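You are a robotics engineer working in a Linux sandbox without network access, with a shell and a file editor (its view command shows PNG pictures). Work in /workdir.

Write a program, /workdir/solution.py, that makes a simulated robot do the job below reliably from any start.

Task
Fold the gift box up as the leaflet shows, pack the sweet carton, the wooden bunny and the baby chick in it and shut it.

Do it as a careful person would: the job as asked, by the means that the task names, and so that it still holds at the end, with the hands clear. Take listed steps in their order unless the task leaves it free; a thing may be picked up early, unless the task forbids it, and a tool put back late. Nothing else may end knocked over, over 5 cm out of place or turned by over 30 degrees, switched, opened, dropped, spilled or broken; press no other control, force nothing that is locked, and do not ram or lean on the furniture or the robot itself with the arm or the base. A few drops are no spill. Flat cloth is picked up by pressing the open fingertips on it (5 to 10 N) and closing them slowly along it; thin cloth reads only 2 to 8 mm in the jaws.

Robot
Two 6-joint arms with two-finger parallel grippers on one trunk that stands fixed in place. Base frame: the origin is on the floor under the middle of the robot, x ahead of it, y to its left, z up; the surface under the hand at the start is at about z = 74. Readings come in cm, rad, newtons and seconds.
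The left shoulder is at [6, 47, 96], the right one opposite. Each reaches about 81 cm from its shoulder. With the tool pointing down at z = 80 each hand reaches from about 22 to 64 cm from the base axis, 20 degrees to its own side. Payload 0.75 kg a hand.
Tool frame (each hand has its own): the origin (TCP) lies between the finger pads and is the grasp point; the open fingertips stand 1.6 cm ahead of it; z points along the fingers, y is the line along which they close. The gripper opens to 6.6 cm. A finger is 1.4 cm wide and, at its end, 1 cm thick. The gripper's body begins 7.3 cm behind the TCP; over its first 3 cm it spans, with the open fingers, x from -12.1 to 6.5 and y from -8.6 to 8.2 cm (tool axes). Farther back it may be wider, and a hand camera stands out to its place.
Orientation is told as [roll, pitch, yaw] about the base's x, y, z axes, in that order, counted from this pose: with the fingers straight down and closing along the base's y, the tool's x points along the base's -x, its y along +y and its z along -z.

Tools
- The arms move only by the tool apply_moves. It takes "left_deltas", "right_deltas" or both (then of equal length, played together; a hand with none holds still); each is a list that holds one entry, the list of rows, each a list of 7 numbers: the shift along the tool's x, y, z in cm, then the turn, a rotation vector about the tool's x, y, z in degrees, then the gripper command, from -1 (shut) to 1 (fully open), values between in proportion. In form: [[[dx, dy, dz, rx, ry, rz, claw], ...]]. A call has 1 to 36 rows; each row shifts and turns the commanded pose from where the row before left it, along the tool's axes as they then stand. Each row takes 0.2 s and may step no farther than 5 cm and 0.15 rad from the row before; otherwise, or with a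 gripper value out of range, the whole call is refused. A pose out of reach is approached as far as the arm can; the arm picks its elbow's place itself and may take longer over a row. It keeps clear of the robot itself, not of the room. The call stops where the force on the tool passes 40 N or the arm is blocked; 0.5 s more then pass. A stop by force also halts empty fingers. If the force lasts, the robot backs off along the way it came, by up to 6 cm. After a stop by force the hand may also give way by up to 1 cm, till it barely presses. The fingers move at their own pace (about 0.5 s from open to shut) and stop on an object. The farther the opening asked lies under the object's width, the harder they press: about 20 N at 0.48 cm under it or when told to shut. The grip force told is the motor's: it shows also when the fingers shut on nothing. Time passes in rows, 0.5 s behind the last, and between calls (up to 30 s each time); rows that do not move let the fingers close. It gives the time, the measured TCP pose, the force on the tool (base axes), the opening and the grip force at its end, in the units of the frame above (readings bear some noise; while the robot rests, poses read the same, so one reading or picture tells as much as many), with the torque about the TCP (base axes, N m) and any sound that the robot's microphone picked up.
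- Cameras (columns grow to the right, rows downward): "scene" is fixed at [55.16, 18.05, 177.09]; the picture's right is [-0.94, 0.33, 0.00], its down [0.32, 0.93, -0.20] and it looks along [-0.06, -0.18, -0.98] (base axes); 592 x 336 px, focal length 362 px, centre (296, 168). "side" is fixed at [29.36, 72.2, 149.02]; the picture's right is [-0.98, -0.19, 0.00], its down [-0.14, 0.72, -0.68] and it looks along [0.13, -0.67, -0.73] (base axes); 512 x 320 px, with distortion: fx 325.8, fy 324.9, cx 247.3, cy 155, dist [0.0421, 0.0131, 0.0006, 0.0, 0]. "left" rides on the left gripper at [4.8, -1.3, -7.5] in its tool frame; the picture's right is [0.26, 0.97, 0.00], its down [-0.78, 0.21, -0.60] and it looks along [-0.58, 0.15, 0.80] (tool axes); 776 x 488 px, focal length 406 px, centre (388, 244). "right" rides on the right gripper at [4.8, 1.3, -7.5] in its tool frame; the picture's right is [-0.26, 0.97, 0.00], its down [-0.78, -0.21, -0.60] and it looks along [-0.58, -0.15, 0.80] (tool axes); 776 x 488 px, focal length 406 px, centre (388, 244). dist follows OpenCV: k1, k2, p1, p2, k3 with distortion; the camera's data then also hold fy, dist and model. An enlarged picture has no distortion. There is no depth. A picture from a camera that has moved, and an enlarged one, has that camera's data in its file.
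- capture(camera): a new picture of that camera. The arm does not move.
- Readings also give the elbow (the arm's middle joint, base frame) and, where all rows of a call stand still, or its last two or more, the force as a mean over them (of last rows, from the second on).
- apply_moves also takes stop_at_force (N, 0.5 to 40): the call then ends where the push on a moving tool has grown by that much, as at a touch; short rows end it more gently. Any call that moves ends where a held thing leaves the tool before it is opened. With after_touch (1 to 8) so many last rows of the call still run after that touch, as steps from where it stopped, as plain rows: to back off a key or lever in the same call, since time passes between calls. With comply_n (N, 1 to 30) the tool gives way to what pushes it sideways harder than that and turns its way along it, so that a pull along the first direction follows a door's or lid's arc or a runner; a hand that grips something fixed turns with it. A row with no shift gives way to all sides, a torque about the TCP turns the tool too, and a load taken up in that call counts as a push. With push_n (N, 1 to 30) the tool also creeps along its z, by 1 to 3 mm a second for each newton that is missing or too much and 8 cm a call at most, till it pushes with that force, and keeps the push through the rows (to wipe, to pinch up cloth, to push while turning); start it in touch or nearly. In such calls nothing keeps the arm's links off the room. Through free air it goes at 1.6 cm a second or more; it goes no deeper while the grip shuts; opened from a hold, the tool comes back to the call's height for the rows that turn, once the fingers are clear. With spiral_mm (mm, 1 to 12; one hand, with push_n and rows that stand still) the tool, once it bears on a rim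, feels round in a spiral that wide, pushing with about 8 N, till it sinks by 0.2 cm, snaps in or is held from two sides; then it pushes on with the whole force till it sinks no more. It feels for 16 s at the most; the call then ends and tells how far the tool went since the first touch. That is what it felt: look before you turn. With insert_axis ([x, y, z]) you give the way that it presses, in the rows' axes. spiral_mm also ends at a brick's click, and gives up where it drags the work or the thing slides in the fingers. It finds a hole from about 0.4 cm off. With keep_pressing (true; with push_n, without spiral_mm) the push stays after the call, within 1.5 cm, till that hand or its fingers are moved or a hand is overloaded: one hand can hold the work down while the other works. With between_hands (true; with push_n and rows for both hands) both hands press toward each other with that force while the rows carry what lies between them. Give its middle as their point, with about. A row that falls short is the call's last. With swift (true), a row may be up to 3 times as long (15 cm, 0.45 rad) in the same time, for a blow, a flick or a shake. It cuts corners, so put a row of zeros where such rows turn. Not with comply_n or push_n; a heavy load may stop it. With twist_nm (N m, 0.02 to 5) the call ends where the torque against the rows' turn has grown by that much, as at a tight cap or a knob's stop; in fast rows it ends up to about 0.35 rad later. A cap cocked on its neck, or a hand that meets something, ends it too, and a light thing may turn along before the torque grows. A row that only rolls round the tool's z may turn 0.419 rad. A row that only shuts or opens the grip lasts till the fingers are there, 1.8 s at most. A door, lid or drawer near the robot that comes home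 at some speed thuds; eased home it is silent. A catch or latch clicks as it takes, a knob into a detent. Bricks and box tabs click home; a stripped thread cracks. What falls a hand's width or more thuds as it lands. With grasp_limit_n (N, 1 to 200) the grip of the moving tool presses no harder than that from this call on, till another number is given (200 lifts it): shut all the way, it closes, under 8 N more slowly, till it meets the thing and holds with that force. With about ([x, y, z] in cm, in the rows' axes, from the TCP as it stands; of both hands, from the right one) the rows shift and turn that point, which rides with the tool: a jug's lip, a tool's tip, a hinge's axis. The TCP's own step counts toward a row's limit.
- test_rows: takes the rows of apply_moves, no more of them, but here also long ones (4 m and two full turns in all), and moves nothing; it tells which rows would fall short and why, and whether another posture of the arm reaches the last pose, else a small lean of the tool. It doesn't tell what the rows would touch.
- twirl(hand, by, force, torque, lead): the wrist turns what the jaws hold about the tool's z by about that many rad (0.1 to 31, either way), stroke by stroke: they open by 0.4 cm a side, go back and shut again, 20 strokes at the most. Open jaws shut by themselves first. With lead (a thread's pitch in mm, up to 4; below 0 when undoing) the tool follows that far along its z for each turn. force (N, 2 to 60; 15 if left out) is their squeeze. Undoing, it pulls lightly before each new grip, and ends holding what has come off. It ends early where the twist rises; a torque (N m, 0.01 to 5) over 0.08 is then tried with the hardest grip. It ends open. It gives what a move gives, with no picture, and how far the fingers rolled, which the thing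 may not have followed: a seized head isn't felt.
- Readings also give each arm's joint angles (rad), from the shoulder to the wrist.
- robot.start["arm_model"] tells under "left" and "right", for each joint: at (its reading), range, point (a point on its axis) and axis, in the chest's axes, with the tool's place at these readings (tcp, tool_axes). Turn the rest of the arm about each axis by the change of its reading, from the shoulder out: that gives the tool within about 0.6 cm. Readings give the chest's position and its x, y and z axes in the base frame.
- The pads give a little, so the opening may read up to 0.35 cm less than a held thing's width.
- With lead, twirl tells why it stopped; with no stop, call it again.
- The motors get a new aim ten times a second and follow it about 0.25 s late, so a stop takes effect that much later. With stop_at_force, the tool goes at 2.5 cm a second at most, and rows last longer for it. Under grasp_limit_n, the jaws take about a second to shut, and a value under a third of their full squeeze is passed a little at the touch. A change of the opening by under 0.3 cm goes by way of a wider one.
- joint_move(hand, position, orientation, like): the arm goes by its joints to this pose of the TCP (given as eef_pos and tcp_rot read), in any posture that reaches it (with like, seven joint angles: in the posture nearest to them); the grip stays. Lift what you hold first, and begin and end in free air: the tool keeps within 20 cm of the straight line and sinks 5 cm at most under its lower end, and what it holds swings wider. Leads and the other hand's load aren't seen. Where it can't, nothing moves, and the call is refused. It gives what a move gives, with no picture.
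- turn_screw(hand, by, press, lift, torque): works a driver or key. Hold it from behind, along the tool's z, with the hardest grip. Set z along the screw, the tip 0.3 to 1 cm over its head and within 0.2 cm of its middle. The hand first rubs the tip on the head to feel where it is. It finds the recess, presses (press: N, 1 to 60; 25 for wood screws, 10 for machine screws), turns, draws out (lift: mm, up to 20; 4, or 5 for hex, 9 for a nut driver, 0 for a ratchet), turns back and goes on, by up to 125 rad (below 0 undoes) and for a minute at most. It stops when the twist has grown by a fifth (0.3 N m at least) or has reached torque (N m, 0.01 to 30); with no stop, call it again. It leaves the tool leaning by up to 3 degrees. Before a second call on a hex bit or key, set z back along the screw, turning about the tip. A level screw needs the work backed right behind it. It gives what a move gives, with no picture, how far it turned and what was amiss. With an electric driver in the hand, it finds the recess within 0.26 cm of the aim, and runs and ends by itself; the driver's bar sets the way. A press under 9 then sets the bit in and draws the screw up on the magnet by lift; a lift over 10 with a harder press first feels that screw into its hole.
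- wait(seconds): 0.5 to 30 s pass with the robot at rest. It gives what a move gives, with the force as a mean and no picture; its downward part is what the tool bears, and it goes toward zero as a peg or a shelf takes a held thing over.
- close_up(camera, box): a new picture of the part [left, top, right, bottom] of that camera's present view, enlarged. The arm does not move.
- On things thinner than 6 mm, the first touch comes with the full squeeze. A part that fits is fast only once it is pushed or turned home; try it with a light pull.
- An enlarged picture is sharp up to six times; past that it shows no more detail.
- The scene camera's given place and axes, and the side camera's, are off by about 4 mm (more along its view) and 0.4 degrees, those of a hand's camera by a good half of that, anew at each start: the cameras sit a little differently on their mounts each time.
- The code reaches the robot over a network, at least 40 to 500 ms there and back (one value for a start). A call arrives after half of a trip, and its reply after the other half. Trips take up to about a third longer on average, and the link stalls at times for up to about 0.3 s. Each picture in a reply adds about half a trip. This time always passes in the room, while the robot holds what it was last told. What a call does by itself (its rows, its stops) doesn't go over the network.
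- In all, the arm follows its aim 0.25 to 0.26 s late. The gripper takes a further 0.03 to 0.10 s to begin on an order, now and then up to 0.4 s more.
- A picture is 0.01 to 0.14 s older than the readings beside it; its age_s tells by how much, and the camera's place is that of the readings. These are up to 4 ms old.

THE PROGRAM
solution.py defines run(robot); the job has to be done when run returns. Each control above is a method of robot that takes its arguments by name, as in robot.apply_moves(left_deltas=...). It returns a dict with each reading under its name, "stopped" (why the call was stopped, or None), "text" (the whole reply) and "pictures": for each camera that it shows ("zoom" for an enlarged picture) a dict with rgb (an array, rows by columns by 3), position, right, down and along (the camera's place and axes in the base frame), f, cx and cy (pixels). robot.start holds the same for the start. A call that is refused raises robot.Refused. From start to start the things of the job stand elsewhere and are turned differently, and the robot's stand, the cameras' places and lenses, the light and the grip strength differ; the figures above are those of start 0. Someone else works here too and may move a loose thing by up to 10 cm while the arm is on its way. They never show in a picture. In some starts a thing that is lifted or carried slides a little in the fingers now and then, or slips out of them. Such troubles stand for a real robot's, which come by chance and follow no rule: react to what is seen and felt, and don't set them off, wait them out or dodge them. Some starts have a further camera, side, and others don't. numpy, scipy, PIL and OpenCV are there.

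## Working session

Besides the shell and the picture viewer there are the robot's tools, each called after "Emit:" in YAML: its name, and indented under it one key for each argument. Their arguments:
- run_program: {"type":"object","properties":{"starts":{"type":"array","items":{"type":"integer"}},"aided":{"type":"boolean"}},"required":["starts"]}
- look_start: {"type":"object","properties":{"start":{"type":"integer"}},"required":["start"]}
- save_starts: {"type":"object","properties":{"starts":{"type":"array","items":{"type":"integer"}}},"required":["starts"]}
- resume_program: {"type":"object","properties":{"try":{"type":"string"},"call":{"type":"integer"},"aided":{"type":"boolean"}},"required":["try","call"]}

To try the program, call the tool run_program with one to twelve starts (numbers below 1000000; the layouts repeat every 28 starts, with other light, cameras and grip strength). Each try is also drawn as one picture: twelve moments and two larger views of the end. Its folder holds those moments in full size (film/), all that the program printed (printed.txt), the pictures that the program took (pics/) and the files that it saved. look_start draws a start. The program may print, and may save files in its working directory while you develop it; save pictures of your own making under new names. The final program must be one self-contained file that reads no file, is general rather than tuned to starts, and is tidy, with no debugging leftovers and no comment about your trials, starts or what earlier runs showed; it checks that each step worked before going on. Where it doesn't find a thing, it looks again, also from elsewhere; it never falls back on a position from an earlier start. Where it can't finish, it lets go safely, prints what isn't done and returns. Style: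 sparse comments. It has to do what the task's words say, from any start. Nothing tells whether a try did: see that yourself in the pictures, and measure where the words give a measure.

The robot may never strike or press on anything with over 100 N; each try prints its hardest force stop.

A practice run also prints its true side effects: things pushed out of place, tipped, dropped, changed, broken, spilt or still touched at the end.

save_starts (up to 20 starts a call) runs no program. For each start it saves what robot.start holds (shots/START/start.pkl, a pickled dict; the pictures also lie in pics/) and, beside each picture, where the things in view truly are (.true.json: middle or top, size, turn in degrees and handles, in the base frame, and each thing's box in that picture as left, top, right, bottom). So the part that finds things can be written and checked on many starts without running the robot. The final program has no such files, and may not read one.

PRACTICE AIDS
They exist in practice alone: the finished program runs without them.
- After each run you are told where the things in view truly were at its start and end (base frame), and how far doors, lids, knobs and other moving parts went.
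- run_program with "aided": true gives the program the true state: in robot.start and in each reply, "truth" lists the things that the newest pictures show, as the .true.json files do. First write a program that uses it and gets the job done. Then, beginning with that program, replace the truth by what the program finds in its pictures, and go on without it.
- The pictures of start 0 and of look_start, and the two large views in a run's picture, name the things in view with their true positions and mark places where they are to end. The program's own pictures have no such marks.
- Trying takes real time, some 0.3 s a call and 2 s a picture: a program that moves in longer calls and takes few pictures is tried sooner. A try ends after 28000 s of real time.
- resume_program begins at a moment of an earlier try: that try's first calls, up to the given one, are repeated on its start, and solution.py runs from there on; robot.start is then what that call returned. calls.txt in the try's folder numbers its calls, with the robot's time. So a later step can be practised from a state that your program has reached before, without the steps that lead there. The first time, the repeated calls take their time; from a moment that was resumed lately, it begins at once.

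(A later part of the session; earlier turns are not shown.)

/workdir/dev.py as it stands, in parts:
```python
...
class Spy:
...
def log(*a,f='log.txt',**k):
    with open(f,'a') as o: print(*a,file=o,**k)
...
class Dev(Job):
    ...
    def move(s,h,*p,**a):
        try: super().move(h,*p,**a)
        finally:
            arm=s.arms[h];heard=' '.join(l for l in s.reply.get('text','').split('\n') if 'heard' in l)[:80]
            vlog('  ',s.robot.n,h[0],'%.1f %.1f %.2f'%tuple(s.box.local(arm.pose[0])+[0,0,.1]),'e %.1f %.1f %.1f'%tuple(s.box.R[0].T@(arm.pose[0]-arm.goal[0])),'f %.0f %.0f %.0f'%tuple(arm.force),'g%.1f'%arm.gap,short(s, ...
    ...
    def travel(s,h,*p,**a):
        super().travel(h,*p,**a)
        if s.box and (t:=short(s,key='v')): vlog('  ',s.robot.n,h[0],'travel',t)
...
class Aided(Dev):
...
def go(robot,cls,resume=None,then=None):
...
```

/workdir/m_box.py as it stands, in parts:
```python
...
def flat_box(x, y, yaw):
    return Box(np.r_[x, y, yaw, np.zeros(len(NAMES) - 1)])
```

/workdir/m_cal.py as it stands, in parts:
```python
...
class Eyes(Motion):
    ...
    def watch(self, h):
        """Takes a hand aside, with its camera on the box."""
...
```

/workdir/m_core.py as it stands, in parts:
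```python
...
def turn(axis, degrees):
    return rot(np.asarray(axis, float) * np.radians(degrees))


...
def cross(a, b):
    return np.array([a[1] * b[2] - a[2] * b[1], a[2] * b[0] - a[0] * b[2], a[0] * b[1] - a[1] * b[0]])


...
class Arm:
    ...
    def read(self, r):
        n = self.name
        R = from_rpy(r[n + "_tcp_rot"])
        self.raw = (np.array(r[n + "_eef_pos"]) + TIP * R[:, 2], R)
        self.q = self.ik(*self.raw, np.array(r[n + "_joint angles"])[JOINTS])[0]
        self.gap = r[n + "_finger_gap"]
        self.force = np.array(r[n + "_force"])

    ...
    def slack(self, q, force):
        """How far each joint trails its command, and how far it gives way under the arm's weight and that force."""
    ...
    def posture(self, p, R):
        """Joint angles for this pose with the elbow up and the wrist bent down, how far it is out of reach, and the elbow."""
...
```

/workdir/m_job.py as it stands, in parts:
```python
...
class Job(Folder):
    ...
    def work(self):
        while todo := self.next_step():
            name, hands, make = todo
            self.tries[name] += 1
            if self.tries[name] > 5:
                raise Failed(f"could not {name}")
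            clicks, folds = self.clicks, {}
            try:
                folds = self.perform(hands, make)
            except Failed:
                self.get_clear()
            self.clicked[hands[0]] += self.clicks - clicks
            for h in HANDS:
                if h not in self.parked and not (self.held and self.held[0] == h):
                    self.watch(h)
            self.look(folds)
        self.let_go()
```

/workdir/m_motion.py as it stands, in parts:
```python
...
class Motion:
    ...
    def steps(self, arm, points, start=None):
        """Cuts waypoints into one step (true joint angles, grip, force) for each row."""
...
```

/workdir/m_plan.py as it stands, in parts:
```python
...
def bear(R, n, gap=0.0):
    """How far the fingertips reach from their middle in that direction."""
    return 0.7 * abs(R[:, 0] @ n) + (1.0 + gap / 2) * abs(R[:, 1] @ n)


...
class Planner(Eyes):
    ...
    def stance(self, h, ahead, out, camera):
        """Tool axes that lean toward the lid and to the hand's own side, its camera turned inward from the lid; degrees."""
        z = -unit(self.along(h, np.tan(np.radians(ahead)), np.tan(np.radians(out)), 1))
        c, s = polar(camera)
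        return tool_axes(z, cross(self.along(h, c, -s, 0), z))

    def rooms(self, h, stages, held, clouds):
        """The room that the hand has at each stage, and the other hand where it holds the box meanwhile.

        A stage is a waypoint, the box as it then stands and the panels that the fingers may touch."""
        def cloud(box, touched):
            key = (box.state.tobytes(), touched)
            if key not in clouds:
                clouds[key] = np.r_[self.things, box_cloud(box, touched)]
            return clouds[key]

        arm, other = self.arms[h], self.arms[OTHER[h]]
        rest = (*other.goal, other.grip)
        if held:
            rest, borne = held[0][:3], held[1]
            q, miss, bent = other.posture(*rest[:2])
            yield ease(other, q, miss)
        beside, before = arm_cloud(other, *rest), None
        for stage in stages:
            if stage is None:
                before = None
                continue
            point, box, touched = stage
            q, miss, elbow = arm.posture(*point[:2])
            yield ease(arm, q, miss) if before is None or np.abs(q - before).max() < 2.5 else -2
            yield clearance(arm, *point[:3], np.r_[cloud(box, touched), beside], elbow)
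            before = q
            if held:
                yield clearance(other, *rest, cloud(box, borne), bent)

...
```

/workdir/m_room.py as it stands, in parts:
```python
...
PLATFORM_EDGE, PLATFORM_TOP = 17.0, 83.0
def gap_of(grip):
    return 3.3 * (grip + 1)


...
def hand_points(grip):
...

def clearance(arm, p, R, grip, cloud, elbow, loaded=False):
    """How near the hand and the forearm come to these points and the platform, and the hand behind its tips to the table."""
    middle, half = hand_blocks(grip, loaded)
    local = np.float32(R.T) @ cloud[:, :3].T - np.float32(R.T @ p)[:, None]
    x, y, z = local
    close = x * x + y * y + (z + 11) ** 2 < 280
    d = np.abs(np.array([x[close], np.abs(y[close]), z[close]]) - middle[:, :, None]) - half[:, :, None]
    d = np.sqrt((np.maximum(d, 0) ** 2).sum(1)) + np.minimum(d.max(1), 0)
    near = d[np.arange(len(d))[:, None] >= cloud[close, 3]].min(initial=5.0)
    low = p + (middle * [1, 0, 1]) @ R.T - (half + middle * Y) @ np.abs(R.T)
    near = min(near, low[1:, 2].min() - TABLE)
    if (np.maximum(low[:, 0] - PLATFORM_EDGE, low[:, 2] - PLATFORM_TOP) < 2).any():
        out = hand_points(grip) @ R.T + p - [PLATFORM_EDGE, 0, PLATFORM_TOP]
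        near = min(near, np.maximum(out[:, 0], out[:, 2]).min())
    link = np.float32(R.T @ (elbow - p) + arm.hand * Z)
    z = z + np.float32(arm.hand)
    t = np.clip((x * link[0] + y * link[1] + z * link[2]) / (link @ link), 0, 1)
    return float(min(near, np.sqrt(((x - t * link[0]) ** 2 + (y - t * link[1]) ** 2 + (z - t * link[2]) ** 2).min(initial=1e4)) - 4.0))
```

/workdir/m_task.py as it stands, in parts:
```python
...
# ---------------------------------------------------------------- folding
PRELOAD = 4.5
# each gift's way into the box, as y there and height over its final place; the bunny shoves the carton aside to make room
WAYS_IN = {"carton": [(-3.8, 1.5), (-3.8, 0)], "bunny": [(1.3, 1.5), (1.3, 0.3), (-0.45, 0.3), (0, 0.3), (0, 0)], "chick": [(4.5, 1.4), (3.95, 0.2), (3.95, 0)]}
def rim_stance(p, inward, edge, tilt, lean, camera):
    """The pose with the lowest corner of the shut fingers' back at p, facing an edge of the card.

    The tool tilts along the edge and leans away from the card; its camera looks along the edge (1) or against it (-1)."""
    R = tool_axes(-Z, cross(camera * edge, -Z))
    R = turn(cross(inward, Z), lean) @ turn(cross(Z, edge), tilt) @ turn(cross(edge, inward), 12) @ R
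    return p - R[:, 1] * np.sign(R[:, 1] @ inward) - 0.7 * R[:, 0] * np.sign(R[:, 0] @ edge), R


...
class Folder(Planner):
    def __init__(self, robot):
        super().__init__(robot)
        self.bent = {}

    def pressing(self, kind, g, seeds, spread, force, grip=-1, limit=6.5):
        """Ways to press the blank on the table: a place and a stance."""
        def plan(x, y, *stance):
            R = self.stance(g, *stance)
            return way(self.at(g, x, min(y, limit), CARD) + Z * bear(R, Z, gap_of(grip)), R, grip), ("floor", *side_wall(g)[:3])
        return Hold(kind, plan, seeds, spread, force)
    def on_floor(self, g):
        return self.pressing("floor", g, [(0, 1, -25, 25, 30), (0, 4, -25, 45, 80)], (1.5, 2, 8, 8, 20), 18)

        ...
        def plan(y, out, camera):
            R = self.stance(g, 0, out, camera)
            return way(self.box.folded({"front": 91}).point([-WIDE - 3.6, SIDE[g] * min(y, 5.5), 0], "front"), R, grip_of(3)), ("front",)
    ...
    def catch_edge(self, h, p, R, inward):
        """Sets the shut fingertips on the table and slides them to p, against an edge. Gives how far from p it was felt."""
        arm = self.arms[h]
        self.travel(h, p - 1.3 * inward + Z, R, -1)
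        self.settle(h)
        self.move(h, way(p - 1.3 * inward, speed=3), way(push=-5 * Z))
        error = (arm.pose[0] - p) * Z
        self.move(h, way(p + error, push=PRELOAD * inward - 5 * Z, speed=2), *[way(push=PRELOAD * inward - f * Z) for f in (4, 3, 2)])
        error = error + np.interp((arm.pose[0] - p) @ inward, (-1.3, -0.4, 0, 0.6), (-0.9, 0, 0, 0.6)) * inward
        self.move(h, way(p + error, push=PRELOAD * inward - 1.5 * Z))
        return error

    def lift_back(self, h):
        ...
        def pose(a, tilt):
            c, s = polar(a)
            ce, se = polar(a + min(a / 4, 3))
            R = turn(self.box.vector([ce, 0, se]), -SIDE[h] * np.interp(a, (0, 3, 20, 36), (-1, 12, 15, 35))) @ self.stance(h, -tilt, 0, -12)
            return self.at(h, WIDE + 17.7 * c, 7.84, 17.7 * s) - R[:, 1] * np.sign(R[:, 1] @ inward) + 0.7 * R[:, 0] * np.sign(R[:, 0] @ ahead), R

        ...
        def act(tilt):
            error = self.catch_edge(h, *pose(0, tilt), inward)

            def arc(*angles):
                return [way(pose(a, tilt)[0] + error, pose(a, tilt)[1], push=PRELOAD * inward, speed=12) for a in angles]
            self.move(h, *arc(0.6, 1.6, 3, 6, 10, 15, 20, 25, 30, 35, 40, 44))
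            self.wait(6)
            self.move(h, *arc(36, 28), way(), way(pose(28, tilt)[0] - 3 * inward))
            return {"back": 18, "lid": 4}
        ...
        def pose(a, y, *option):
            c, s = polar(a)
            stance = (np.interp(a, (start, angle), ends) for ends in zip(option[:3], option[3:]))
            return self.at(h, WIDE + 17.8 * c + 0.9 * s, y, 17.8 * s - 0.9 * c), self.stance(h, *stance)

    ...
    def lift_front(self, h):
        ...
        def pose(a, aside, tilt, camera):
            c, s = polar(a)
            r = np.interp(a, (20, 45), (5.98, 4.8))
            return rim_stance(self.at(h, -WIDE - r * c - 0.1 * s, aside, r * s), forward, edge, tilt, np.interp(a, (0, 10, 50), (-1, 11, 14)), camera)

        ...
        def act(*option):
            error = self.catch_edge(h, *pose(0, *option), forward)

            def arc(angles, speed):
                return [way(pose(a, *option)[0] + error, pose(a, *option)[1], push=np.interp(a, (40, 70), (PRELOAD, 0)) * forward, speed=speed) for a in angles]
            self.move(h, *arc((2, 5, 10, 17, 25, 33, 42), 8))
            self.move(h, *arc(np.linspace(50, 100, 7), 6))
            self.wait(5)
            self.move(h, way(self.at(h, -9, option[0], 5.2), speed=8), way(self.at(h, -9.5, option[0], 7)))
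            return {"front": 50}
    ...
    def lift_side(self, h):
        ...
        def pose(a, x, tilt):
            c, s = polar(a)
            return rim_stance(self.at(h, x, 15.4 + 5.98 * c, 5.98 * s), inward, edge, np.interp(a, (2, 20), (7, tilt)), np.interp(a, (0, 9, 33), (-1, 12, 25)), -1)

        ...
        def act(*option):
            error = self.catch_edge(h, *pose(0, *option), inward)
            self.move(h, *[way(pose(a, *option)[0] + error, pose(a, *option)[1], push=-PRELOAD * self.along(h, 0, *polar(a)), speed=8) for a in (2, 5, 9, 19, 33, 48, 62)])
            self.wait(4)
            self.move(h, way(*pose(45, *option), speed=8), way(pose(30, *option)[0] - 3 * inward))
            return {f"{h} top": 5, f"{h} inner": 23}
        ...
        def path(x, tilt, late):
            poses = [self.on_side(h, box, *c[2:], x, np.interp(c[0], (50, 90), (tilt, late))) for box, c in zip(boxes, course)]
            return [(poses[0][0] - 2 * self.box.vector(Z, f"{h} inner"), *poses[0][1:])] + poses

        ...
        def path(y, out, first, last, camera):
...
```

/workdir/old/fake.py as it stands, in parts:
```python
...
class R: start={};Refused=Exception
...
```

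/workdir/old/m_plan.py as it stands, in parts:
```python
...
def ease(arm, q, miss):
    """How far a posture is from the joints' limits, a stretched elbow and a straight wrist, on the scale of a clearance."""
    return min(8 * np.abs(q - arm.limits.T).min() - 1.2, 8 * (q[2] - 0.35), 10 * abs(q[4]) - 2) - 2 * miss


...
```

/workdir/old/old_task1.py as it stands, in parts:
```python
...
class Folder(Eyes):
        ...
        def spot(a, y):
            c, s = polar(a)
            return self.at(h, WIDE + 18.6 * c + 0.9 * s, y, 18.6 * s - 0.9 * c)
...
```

```bash
cd /workdir; cat > solution.py <<'E'
import sys;sys.path.insert(0,'/workdir')
from dev import *
def run(robot):
    M=Aided(Spy(robot));M.box=flat_box(32.9,18.1,-11)
    a=M.arms['right'];a.offset=np.radians([-0.9,-0.5,0.8,0,-0.7,-2.8])
    M.watch('left')
    for g in((-0.1,4.6,-27.5,42.5,80),(-0.1,3.8,-26.5,42.5,80)):
        hold=M.on_floor('right');p,R,grip,*_=hold.plan(*g)[0]
        try:
            M.travel('right',p+6*Z,R,-1)
        except Failed as e: log(e)
        for pts in([way(p+3*Z),way(p+1.2*Z),way(p)],[way(p),way(push=-9*Z),way(push=-18*Z)]):
            rows,_=M.rows(a,M.steps(a,pts))
            log(robot.test_rows(right_deltas=[rows])['text'][:600])
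E
```

```text
(no output)
```

Emit:
run_program:
  starts: [21]
  aided: true

```text
start 21: the program ran to its end; ended at 13 s after 8 calls; force stops 0; side effects: none; picture: runs/065_start21/film.png
truly, at the start (base frame, cm): gift box middle [33.1, 17.9, 74.1], turned -100.0 degrees; sweet carton middle [49.7, -19.6, 75.5], turned -123.0 degrees; gift box inside top [33.5, 17.9, 74.2], turned -100.0 degrees; wooden bunny middle [42.6, -15.5, 75.3], turned 147.0 degrees; baby chick middle [36.1, -10.8, 76.1], turned -123.0 degrees; gift tray middle [43.0, -15.3, 74.5], turned -123.0 degrees; gift box right inner wall middle [29.8, -0.3, 74.1], turned to 0.0 degrees (shut 90.0, open 0.0); gift box front wall middle [25.0, 19.5, 74.1], turned to 0.0 degrees (shut 90.0, open 0.0); gift box right wall top middle [30.3, 2.9, 74.1], turned to 0.0 degrees (shut 90.0, open 0.0); gift box right outer wall middle [30.9, 6.0, 74.1], turned to -0.0 degrees (shut 90.0, open 0.0); gift box right front ear middle [23.1, 8.4, 74.1], turned to -0.0 degrees (shut 90.0, open 0.0); gift box back wall middle [41.4, 16.4, 74.1], turned to -0.0 degrees (shut 90.0, open 0.0); gift box right back ear middle [39.2, 5.4, 74.1], turned to 0.0 degrees (shut 90.0, open 0.0); gift box left front ear middle [27.1, 30.4, 74.1], turned to -0.0 degrees (shut 90.0, open 0.0); gift box left outer wall middle [35.3, 29.8, 74.1], turned to -0.0 degrees (shut 90.0, open 0.0); gift box left back ear middle [43.2, 27.5, 74.1], turned to 0.0 degrees (shut 90.0, open 0.0)
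truly, at the end (base frame, cm): gift box middle [33.1, 17.9, 74.1], turned -100.0 degrees; sweet carton middle [49.7, -19.6, 75.5], turned -123.0 degrees; gift box inside top [33.5, 17.9, 74.2], turned -100.0 degrees; wooden bunny middle [42.6, -15.5, 75.3], turned 147.0 degrees; baby chick middle [36.1, -10.8, 76.1], turned -123.0 degrees; gift box front wall middle [25.0, 19.5, 74.1], turned to 0.0 degrees (shut 90.0, open 0.0); gift box right outer wall middle [30.9, 6.0, 74.1], turned to -0.0 degrees (shut 90.0, open 0.0); gift box right front ear middle [23.1, 8.4, 74.1], turned to -0.0 degrees (shut 90.0, open 0.0); gift box right wall top middle [30.3, 2.9, 74.1], turned to 0.0 degrees (shut 90.0, open 0.0); gift box back wall middle [41.4, 16.4, 74.1], turned to -0.0 degrees (shut 90.0, open 0.0); gift box right back ear middle [39.2, 5.4, 74.1], turned to 0.0 degrees (shut 90.0, open 0.0); gift box right inner wall middle [29.8, -0.3, 74.1], turned to 0.0 degrees (shut 90.0, open 0.0); gift box left outer wall middle [35.3, 29.8, 74.1], turned to -0.0 degrees (shut 90.0, open 0.0); gift box left front ear middle [27.1, 30.4, 74.1], turned to -0.0 degrees (shut 90.0, open 0.0); gift box left back ear middle [43.2, 27.5, 74.1], turned to 0.0 degrees (shut 90.0, open 0.0); gift box lid middle [49.5, 14.9, 74.1], turned to -0.0 degrees (shut 90.0, open 0.0)
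truly, parts that move: gift box right inner wall turns from 90 (shut) to 0 (open) degrees: 0 at the start, 0 to 0 on the way, 0 at the end; gift box front wall turns from 90 (shut) to 0 (open) degrees: 0 at the start, 0 to 0 on the way, 0 at the end; gift box right wall top turns from 90 (shut) to 0 (open) degrees: 0 at the start, 0 to 0 on the way, 0 at the end; gift box right outer wall turns from 90 (shut) to 0 (open) degrees: -0 at the start, -0 to -0 on the way, -0 at the end; gift box right front ear turns from 90 (shut) to 0 (open) degrees: -0 at the start, -0 to -0 on the way, -0 at the end; gift box back wall turns from 90 (shut) to 0 (open) degrees: -0 at the start, -0 to -0 on the way, -0 at the end; gift box right back ear turns from 90 (shut) to 0 (open) degrees: 0 at the start, 0 to 0 on the way, 0 at the end; gift box left front ear turns from 90 (shut) to 0 (open) degrees: -0 at the start, -0 to -0 on the way, -0 at the end
```

```bash
cd /workdir; ./lg 700
```

```text
/workdir/runs/065_start21
right hand would fall short: row 2, 3 (row 2: the arm would meet the robot's body; short by 0.7 cm and 0.0 rad; no clear posture reaches the last pose from here; it does with the tool turned by [-0.227, 0.105, -0.087] rad about the base axes)
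right hand would fall short: row 2, 3, 4 (row 2: the arm would meet the robot's body; short by 1.9 cm and 0.0 rad; no clear posture reaches the last pose from here; it does with the tool turned by [-0.14, 0.209, 0.07] rad about the base axes)
every row is in reach
every row is in reach
17:57:33
```

```bash
cd /workdir; cat > ed.py <<'E'
def sub(f,a,b,n=1):
    s=open('/workdir/'+f).read();assert s.count(a)>=1,(f,a);assert n==0 or s.count(a)==n,(f,a,s.count(a));open('/workdir/'+f,'w').write(s.replace(a,b))
E
python3 - <<'E'
from ed import sub
sub('m_room.py','''def clearance(arm, p, R, grip, cloud, elbow, loaded=False):''','''def off_platform(p, R, grip):
    out = hand_points(grip) @ R.T + p - [PLATFORM_EDGE, 0, PLATFORM_TOP]
    return np.maximum(out[:, 0], out[:, 2]).min()


def leeway(arm, p, R, grip, force=(0, 0, 0)):
    """How readily the robot takes the command for this pose, which it keeps off its platform by its own readings; on the scale of a clearance."""
    q = arm.posture(p, R)[0] - arm.offset
    return 2 * off_platform(*arm.fk(q - (arm.slack(q, force)[1] if np.any(force) else 0)), grip) - 0.4


def clearance(arm, p, R, grip, cloud, elbow, loaded=False):''')
sub('m_room.py','''    if (np.maximum(low[:, 0] - PLATFORM_EDGE, low[:, 2] - PLATFORM_TOP) < 2).any():
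        out = hand_points(grip) @ R.T + p - [PLATFORM_EDGE, 0, PLATFORM_TOP]
        near = min(near, np.maximum(out[:, 0], out[:, 2]).min())
''','''    if (np.maximum(low[:, 0] - PLATFORM_EDGE, low[:, 2] - PLATFORM_TOP) < 2.5).any():
        near = min(near, off_platform(p, R, grip), leeway(arm, p, R, grip))
''')
sub('m_plan.py','''            yield ease(other, q, miss)
''','''            yield min(ease(other, q, miss), leeway(other, *held[0][:4]))
''')
sub('m_task.py','''Z * bear(R, Z, gap_of(grip)), R, grip), ("floor"''','''Z * bear(R, Z, gap_of(grip)), R, grip, -force * Z), ("floor"''')
sub('m_task.py','''PRELOAD = 4.5
''','''PRELOAD = 3.8
''')
sub('m_task.py','''    R = turn(cross(inward, Z), lean) @ turn(cross(Z, edge), tilt) @ turn(cross(edge, inward), 12) @ R
''','''    R = turn(cross(inward, Z), lean) @ turn(cross(Z, edge), tilt) @ R
''')
sub('m_task.py','''        self.bent = {}
''','''        self.bent = {}
        self.attempt = 1
''')
sub('m_task.py','''        """Sets the shut fingertips on the table and slides them to p, against an edge. Gives how far from p it was felt."""''',
'''        """Sets the shut fingertips on the table and slides them to p, against an edge. Gives what to add to a place on the edge's way up."""''')
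sub('m_task.py','''        self.move(h, way(p + error, push=PRELOAD * inward - 1.5 * Z))
        return error
''','''        self.move(h, way(p + error, push=PRELOAD * inward - 1.5 * Z))
        return lambda spot: spot + error + inward * np.interp(spot[2] - p[2], (0, 1.5), (0.1, 0.3 + 0.3 * min(self.attempt, 3)))
''')
sub('m_task.py','''np.interp(a, (0, 3, 20, 36), (-1, 12, 15, 35))) @ self.stance(h, -tilt, 0, -12)''','''np.interp(a, (0, 3, 10, 20, 36), (-4, 7, 13, 16, 35))) @ self.stance(h, -tilt, 0, 0)''')
sub('m_task.py','''            error = self.catch_edge(h, *pose(0, tilt), inward)
''','''            felt = self.catch_edge(h, *pose(0, tilt), inward)
''')
sub('m_task.py','''way(pose(a, tilt)[0] + error, pose''','''way(felt(pose(a, tilt)[0]), pose''')
sub('m_task.py','''*arc(0.6, 1.6, 3, 6,''','''*arc(0.5, 1.2, 2, 3, 6,''')
sub('m_task.py','''            error = self.catch_edge(h, *pose(0, *option), forward)
''','''            felt = self.catch_edge(h, *pose(0, *option), forward)
''')
sub('m_task.py','''[way(pose(a, *option)[0] + error, pose(a, *option)[1], push=np.interp(a, (40, 70), (PRELOAD, 0)) * forward, speed=speed) for a in angles]''',
'''[way(felt(pose(a, *option)[0]), pose(a, *option)[1], push=np.interp(a, (40, 70), (PRELOAD, -1)) * forward, speed=speed) for a in angles]''')
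sub('m_task.py','''np.interp(a, (0, 10, 50), (-1, 11, 14))''','''np.interp(a, (0, 10, 50), (-4, 10, 15))''')
sub('m_task.py','''            error = self.catch_edge(h, *pose(0, *option), inward)
            self.move(h, *[way(pose(a, *option)[0] + error,''','''            felt = self.catch_edge(h, *pose(0, *option), inward)
            self.move(h, *[way(felt(pose(a, *option)[0]),''')
sub('m_task.py','''np.interp(a, (0, 9, 33), (-1, 12, 25))''','''np.interp(a, (0, 9, 33), (-4, 10, 25))''')
sub('m_job.py','''            self.tries[name] += 1
            if self.tries[name] > 5:''','''            self.tries[name] += 1
            self.attempt = self.tries[name]
            if self.attempt > 5:''')
E
cat fake.py; (timeout 500 python3 fake.py 0 2 21 > /tmp/f1.txt 2>&1 &  timeout 500 python3 fake.py 10 18 27 > /tmp/f2.txt 2>&1; wait); cat /tmp/f1.txt /tmp/f2.txt | cut -c1-900
```

```text
"""offline dry run: ideal robot and ideal folding. fake.py START..."""
import sys,os;sys.path.insert(0,'/workdir')
from dev import *
import dev,off
from lib0 import truth
dev.vlog=lambda *a,**k:None
class Fake(Job):
    T=0
    def call(s,name,**a):
        for k,v in a.items():
            if k.endswith('_deltas'):
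                r=np.array(v[0]);assert len(r)<37 and np.linalg.norm(r[:,:3],axis=1).max()<5 and np.radians(np.linalg.norm(r[:,3:6],axis=1).max())<.15,r
        s.T+=a.get('seconds',.7)+.2*max([len(v[0]) for k,v in a.items() if k.endswith('_deltas')]+[0])
        return {'stopped':None,'text':''}
    def play(s,plans,**a):
        super().play(plans,**a)
        for h in plans: s.arms[h].q=s.arms[h].q_goal.copy();s.arms[h].gap=3.3 if s.gift else .5
    gift=False
    def confirm(s): pass
    def aim(s,h,g): return np.zeros(3)
    def look(s,folds={}): s.box=s.box.folded(folds)
    def find_gifts(s): s.note({})
    def choose(s,work,hold=None,**k):
        r=super().choose(work,hold,**k);s.o+=' %s%.1f'%(work.h[0],r[0]);s.low=max(r[0],s.low)
        if r[0]<0 and r[0]>-2 and WHY: s.o+='['+off.explain(s,work.h,work.plan(*r[1]),hold and hold.plan(*r[2]))+']'
        return r
    def next_step(s):
        if s.o and (s.low<LOW or 'FAIL' in s.o or 'move' in s.o and 0): print('  ',s.o,s.box.state[:3] if 'move' in s.o else '',flush=True)
        t=super().next_step();s.o=t and t[0];s.low=-99;s.gift=t and 'pack' in t[0];return t
    def perform(s,*a):
        try: return super().perform(*a)
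        except Failed as e: s.o+=' FAIL '+str(e);raise
WHY=True;LOW=0
for n in map(int,sys.argv[1:]):
    M=off.setup(n,True,Fake);M.room=M.things;M.o='';T=truth(n);t0=time.process_time()
    for name,(k,d) in {'carton':('sweet carton',0),'bunny':('wooden bunny',90),'chick':('baby chick',90)}.items():
        g=find_gift(M.lens,name,M.level)
        if g is None and k in T: g=Gift(name,[*T[k]['centre'][:2],74.4],T[k]['yaw']+d)
        if g: M.gifts[name]=g
    for a in M.arms.values(): a.sent=a.fk(a.q)
    print(n,M.box.state[:3]);M.note({})
    try: M.work();print('   done',end='')
    except Failed as e: print('   END',e,end='')
    print(' sim %d cpu %d'%(M.T,time.process_time()-t0),flush=True)
0 [36.9 21.  -6. ]
   raise the back wall l-0.3[  L1|-0.3lwing L1|||||] l-0.2[H  L1|-0.2lwing L1|||||] r-5.7 l-0.3[ |-0.3lwing|||||] 
   done sim 1017 cpu 36
2 [ 28.3   2.4 -25. ]
   done sim 991 cpu 44
21 [ 33.1  17.9 -10. ]
   roll the right side in r-0.2[ |||||| L1| L1| L1 0.6arm| L1] r-0.2[H |||||| L1| L1| L1| L1] r-0.2[ |||||| L1| L1| L1| L1] 
   done sim 1083 cpu 58
10 [30.8 11.4 31. ]
   done sim 992 cpu 34
18 [ 25.2   8.6 -27. ]
   done sim 997 cpu 45
27 [24.3 15.5  9. ]
   done sim 997 cpu 30
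```

```bash
cd /workdir; python3 - <<'E'
from ed import sub
sub('m_task.py','(PRELOAD, -1))','(PRELOAD, 0))')
E
cat > solution.py <<'E'
import sys;sys.path.insert(0,'/workdir')
from dev import *
def run(robot): go(robot,Aided)
E
```

```text
(no output)
```

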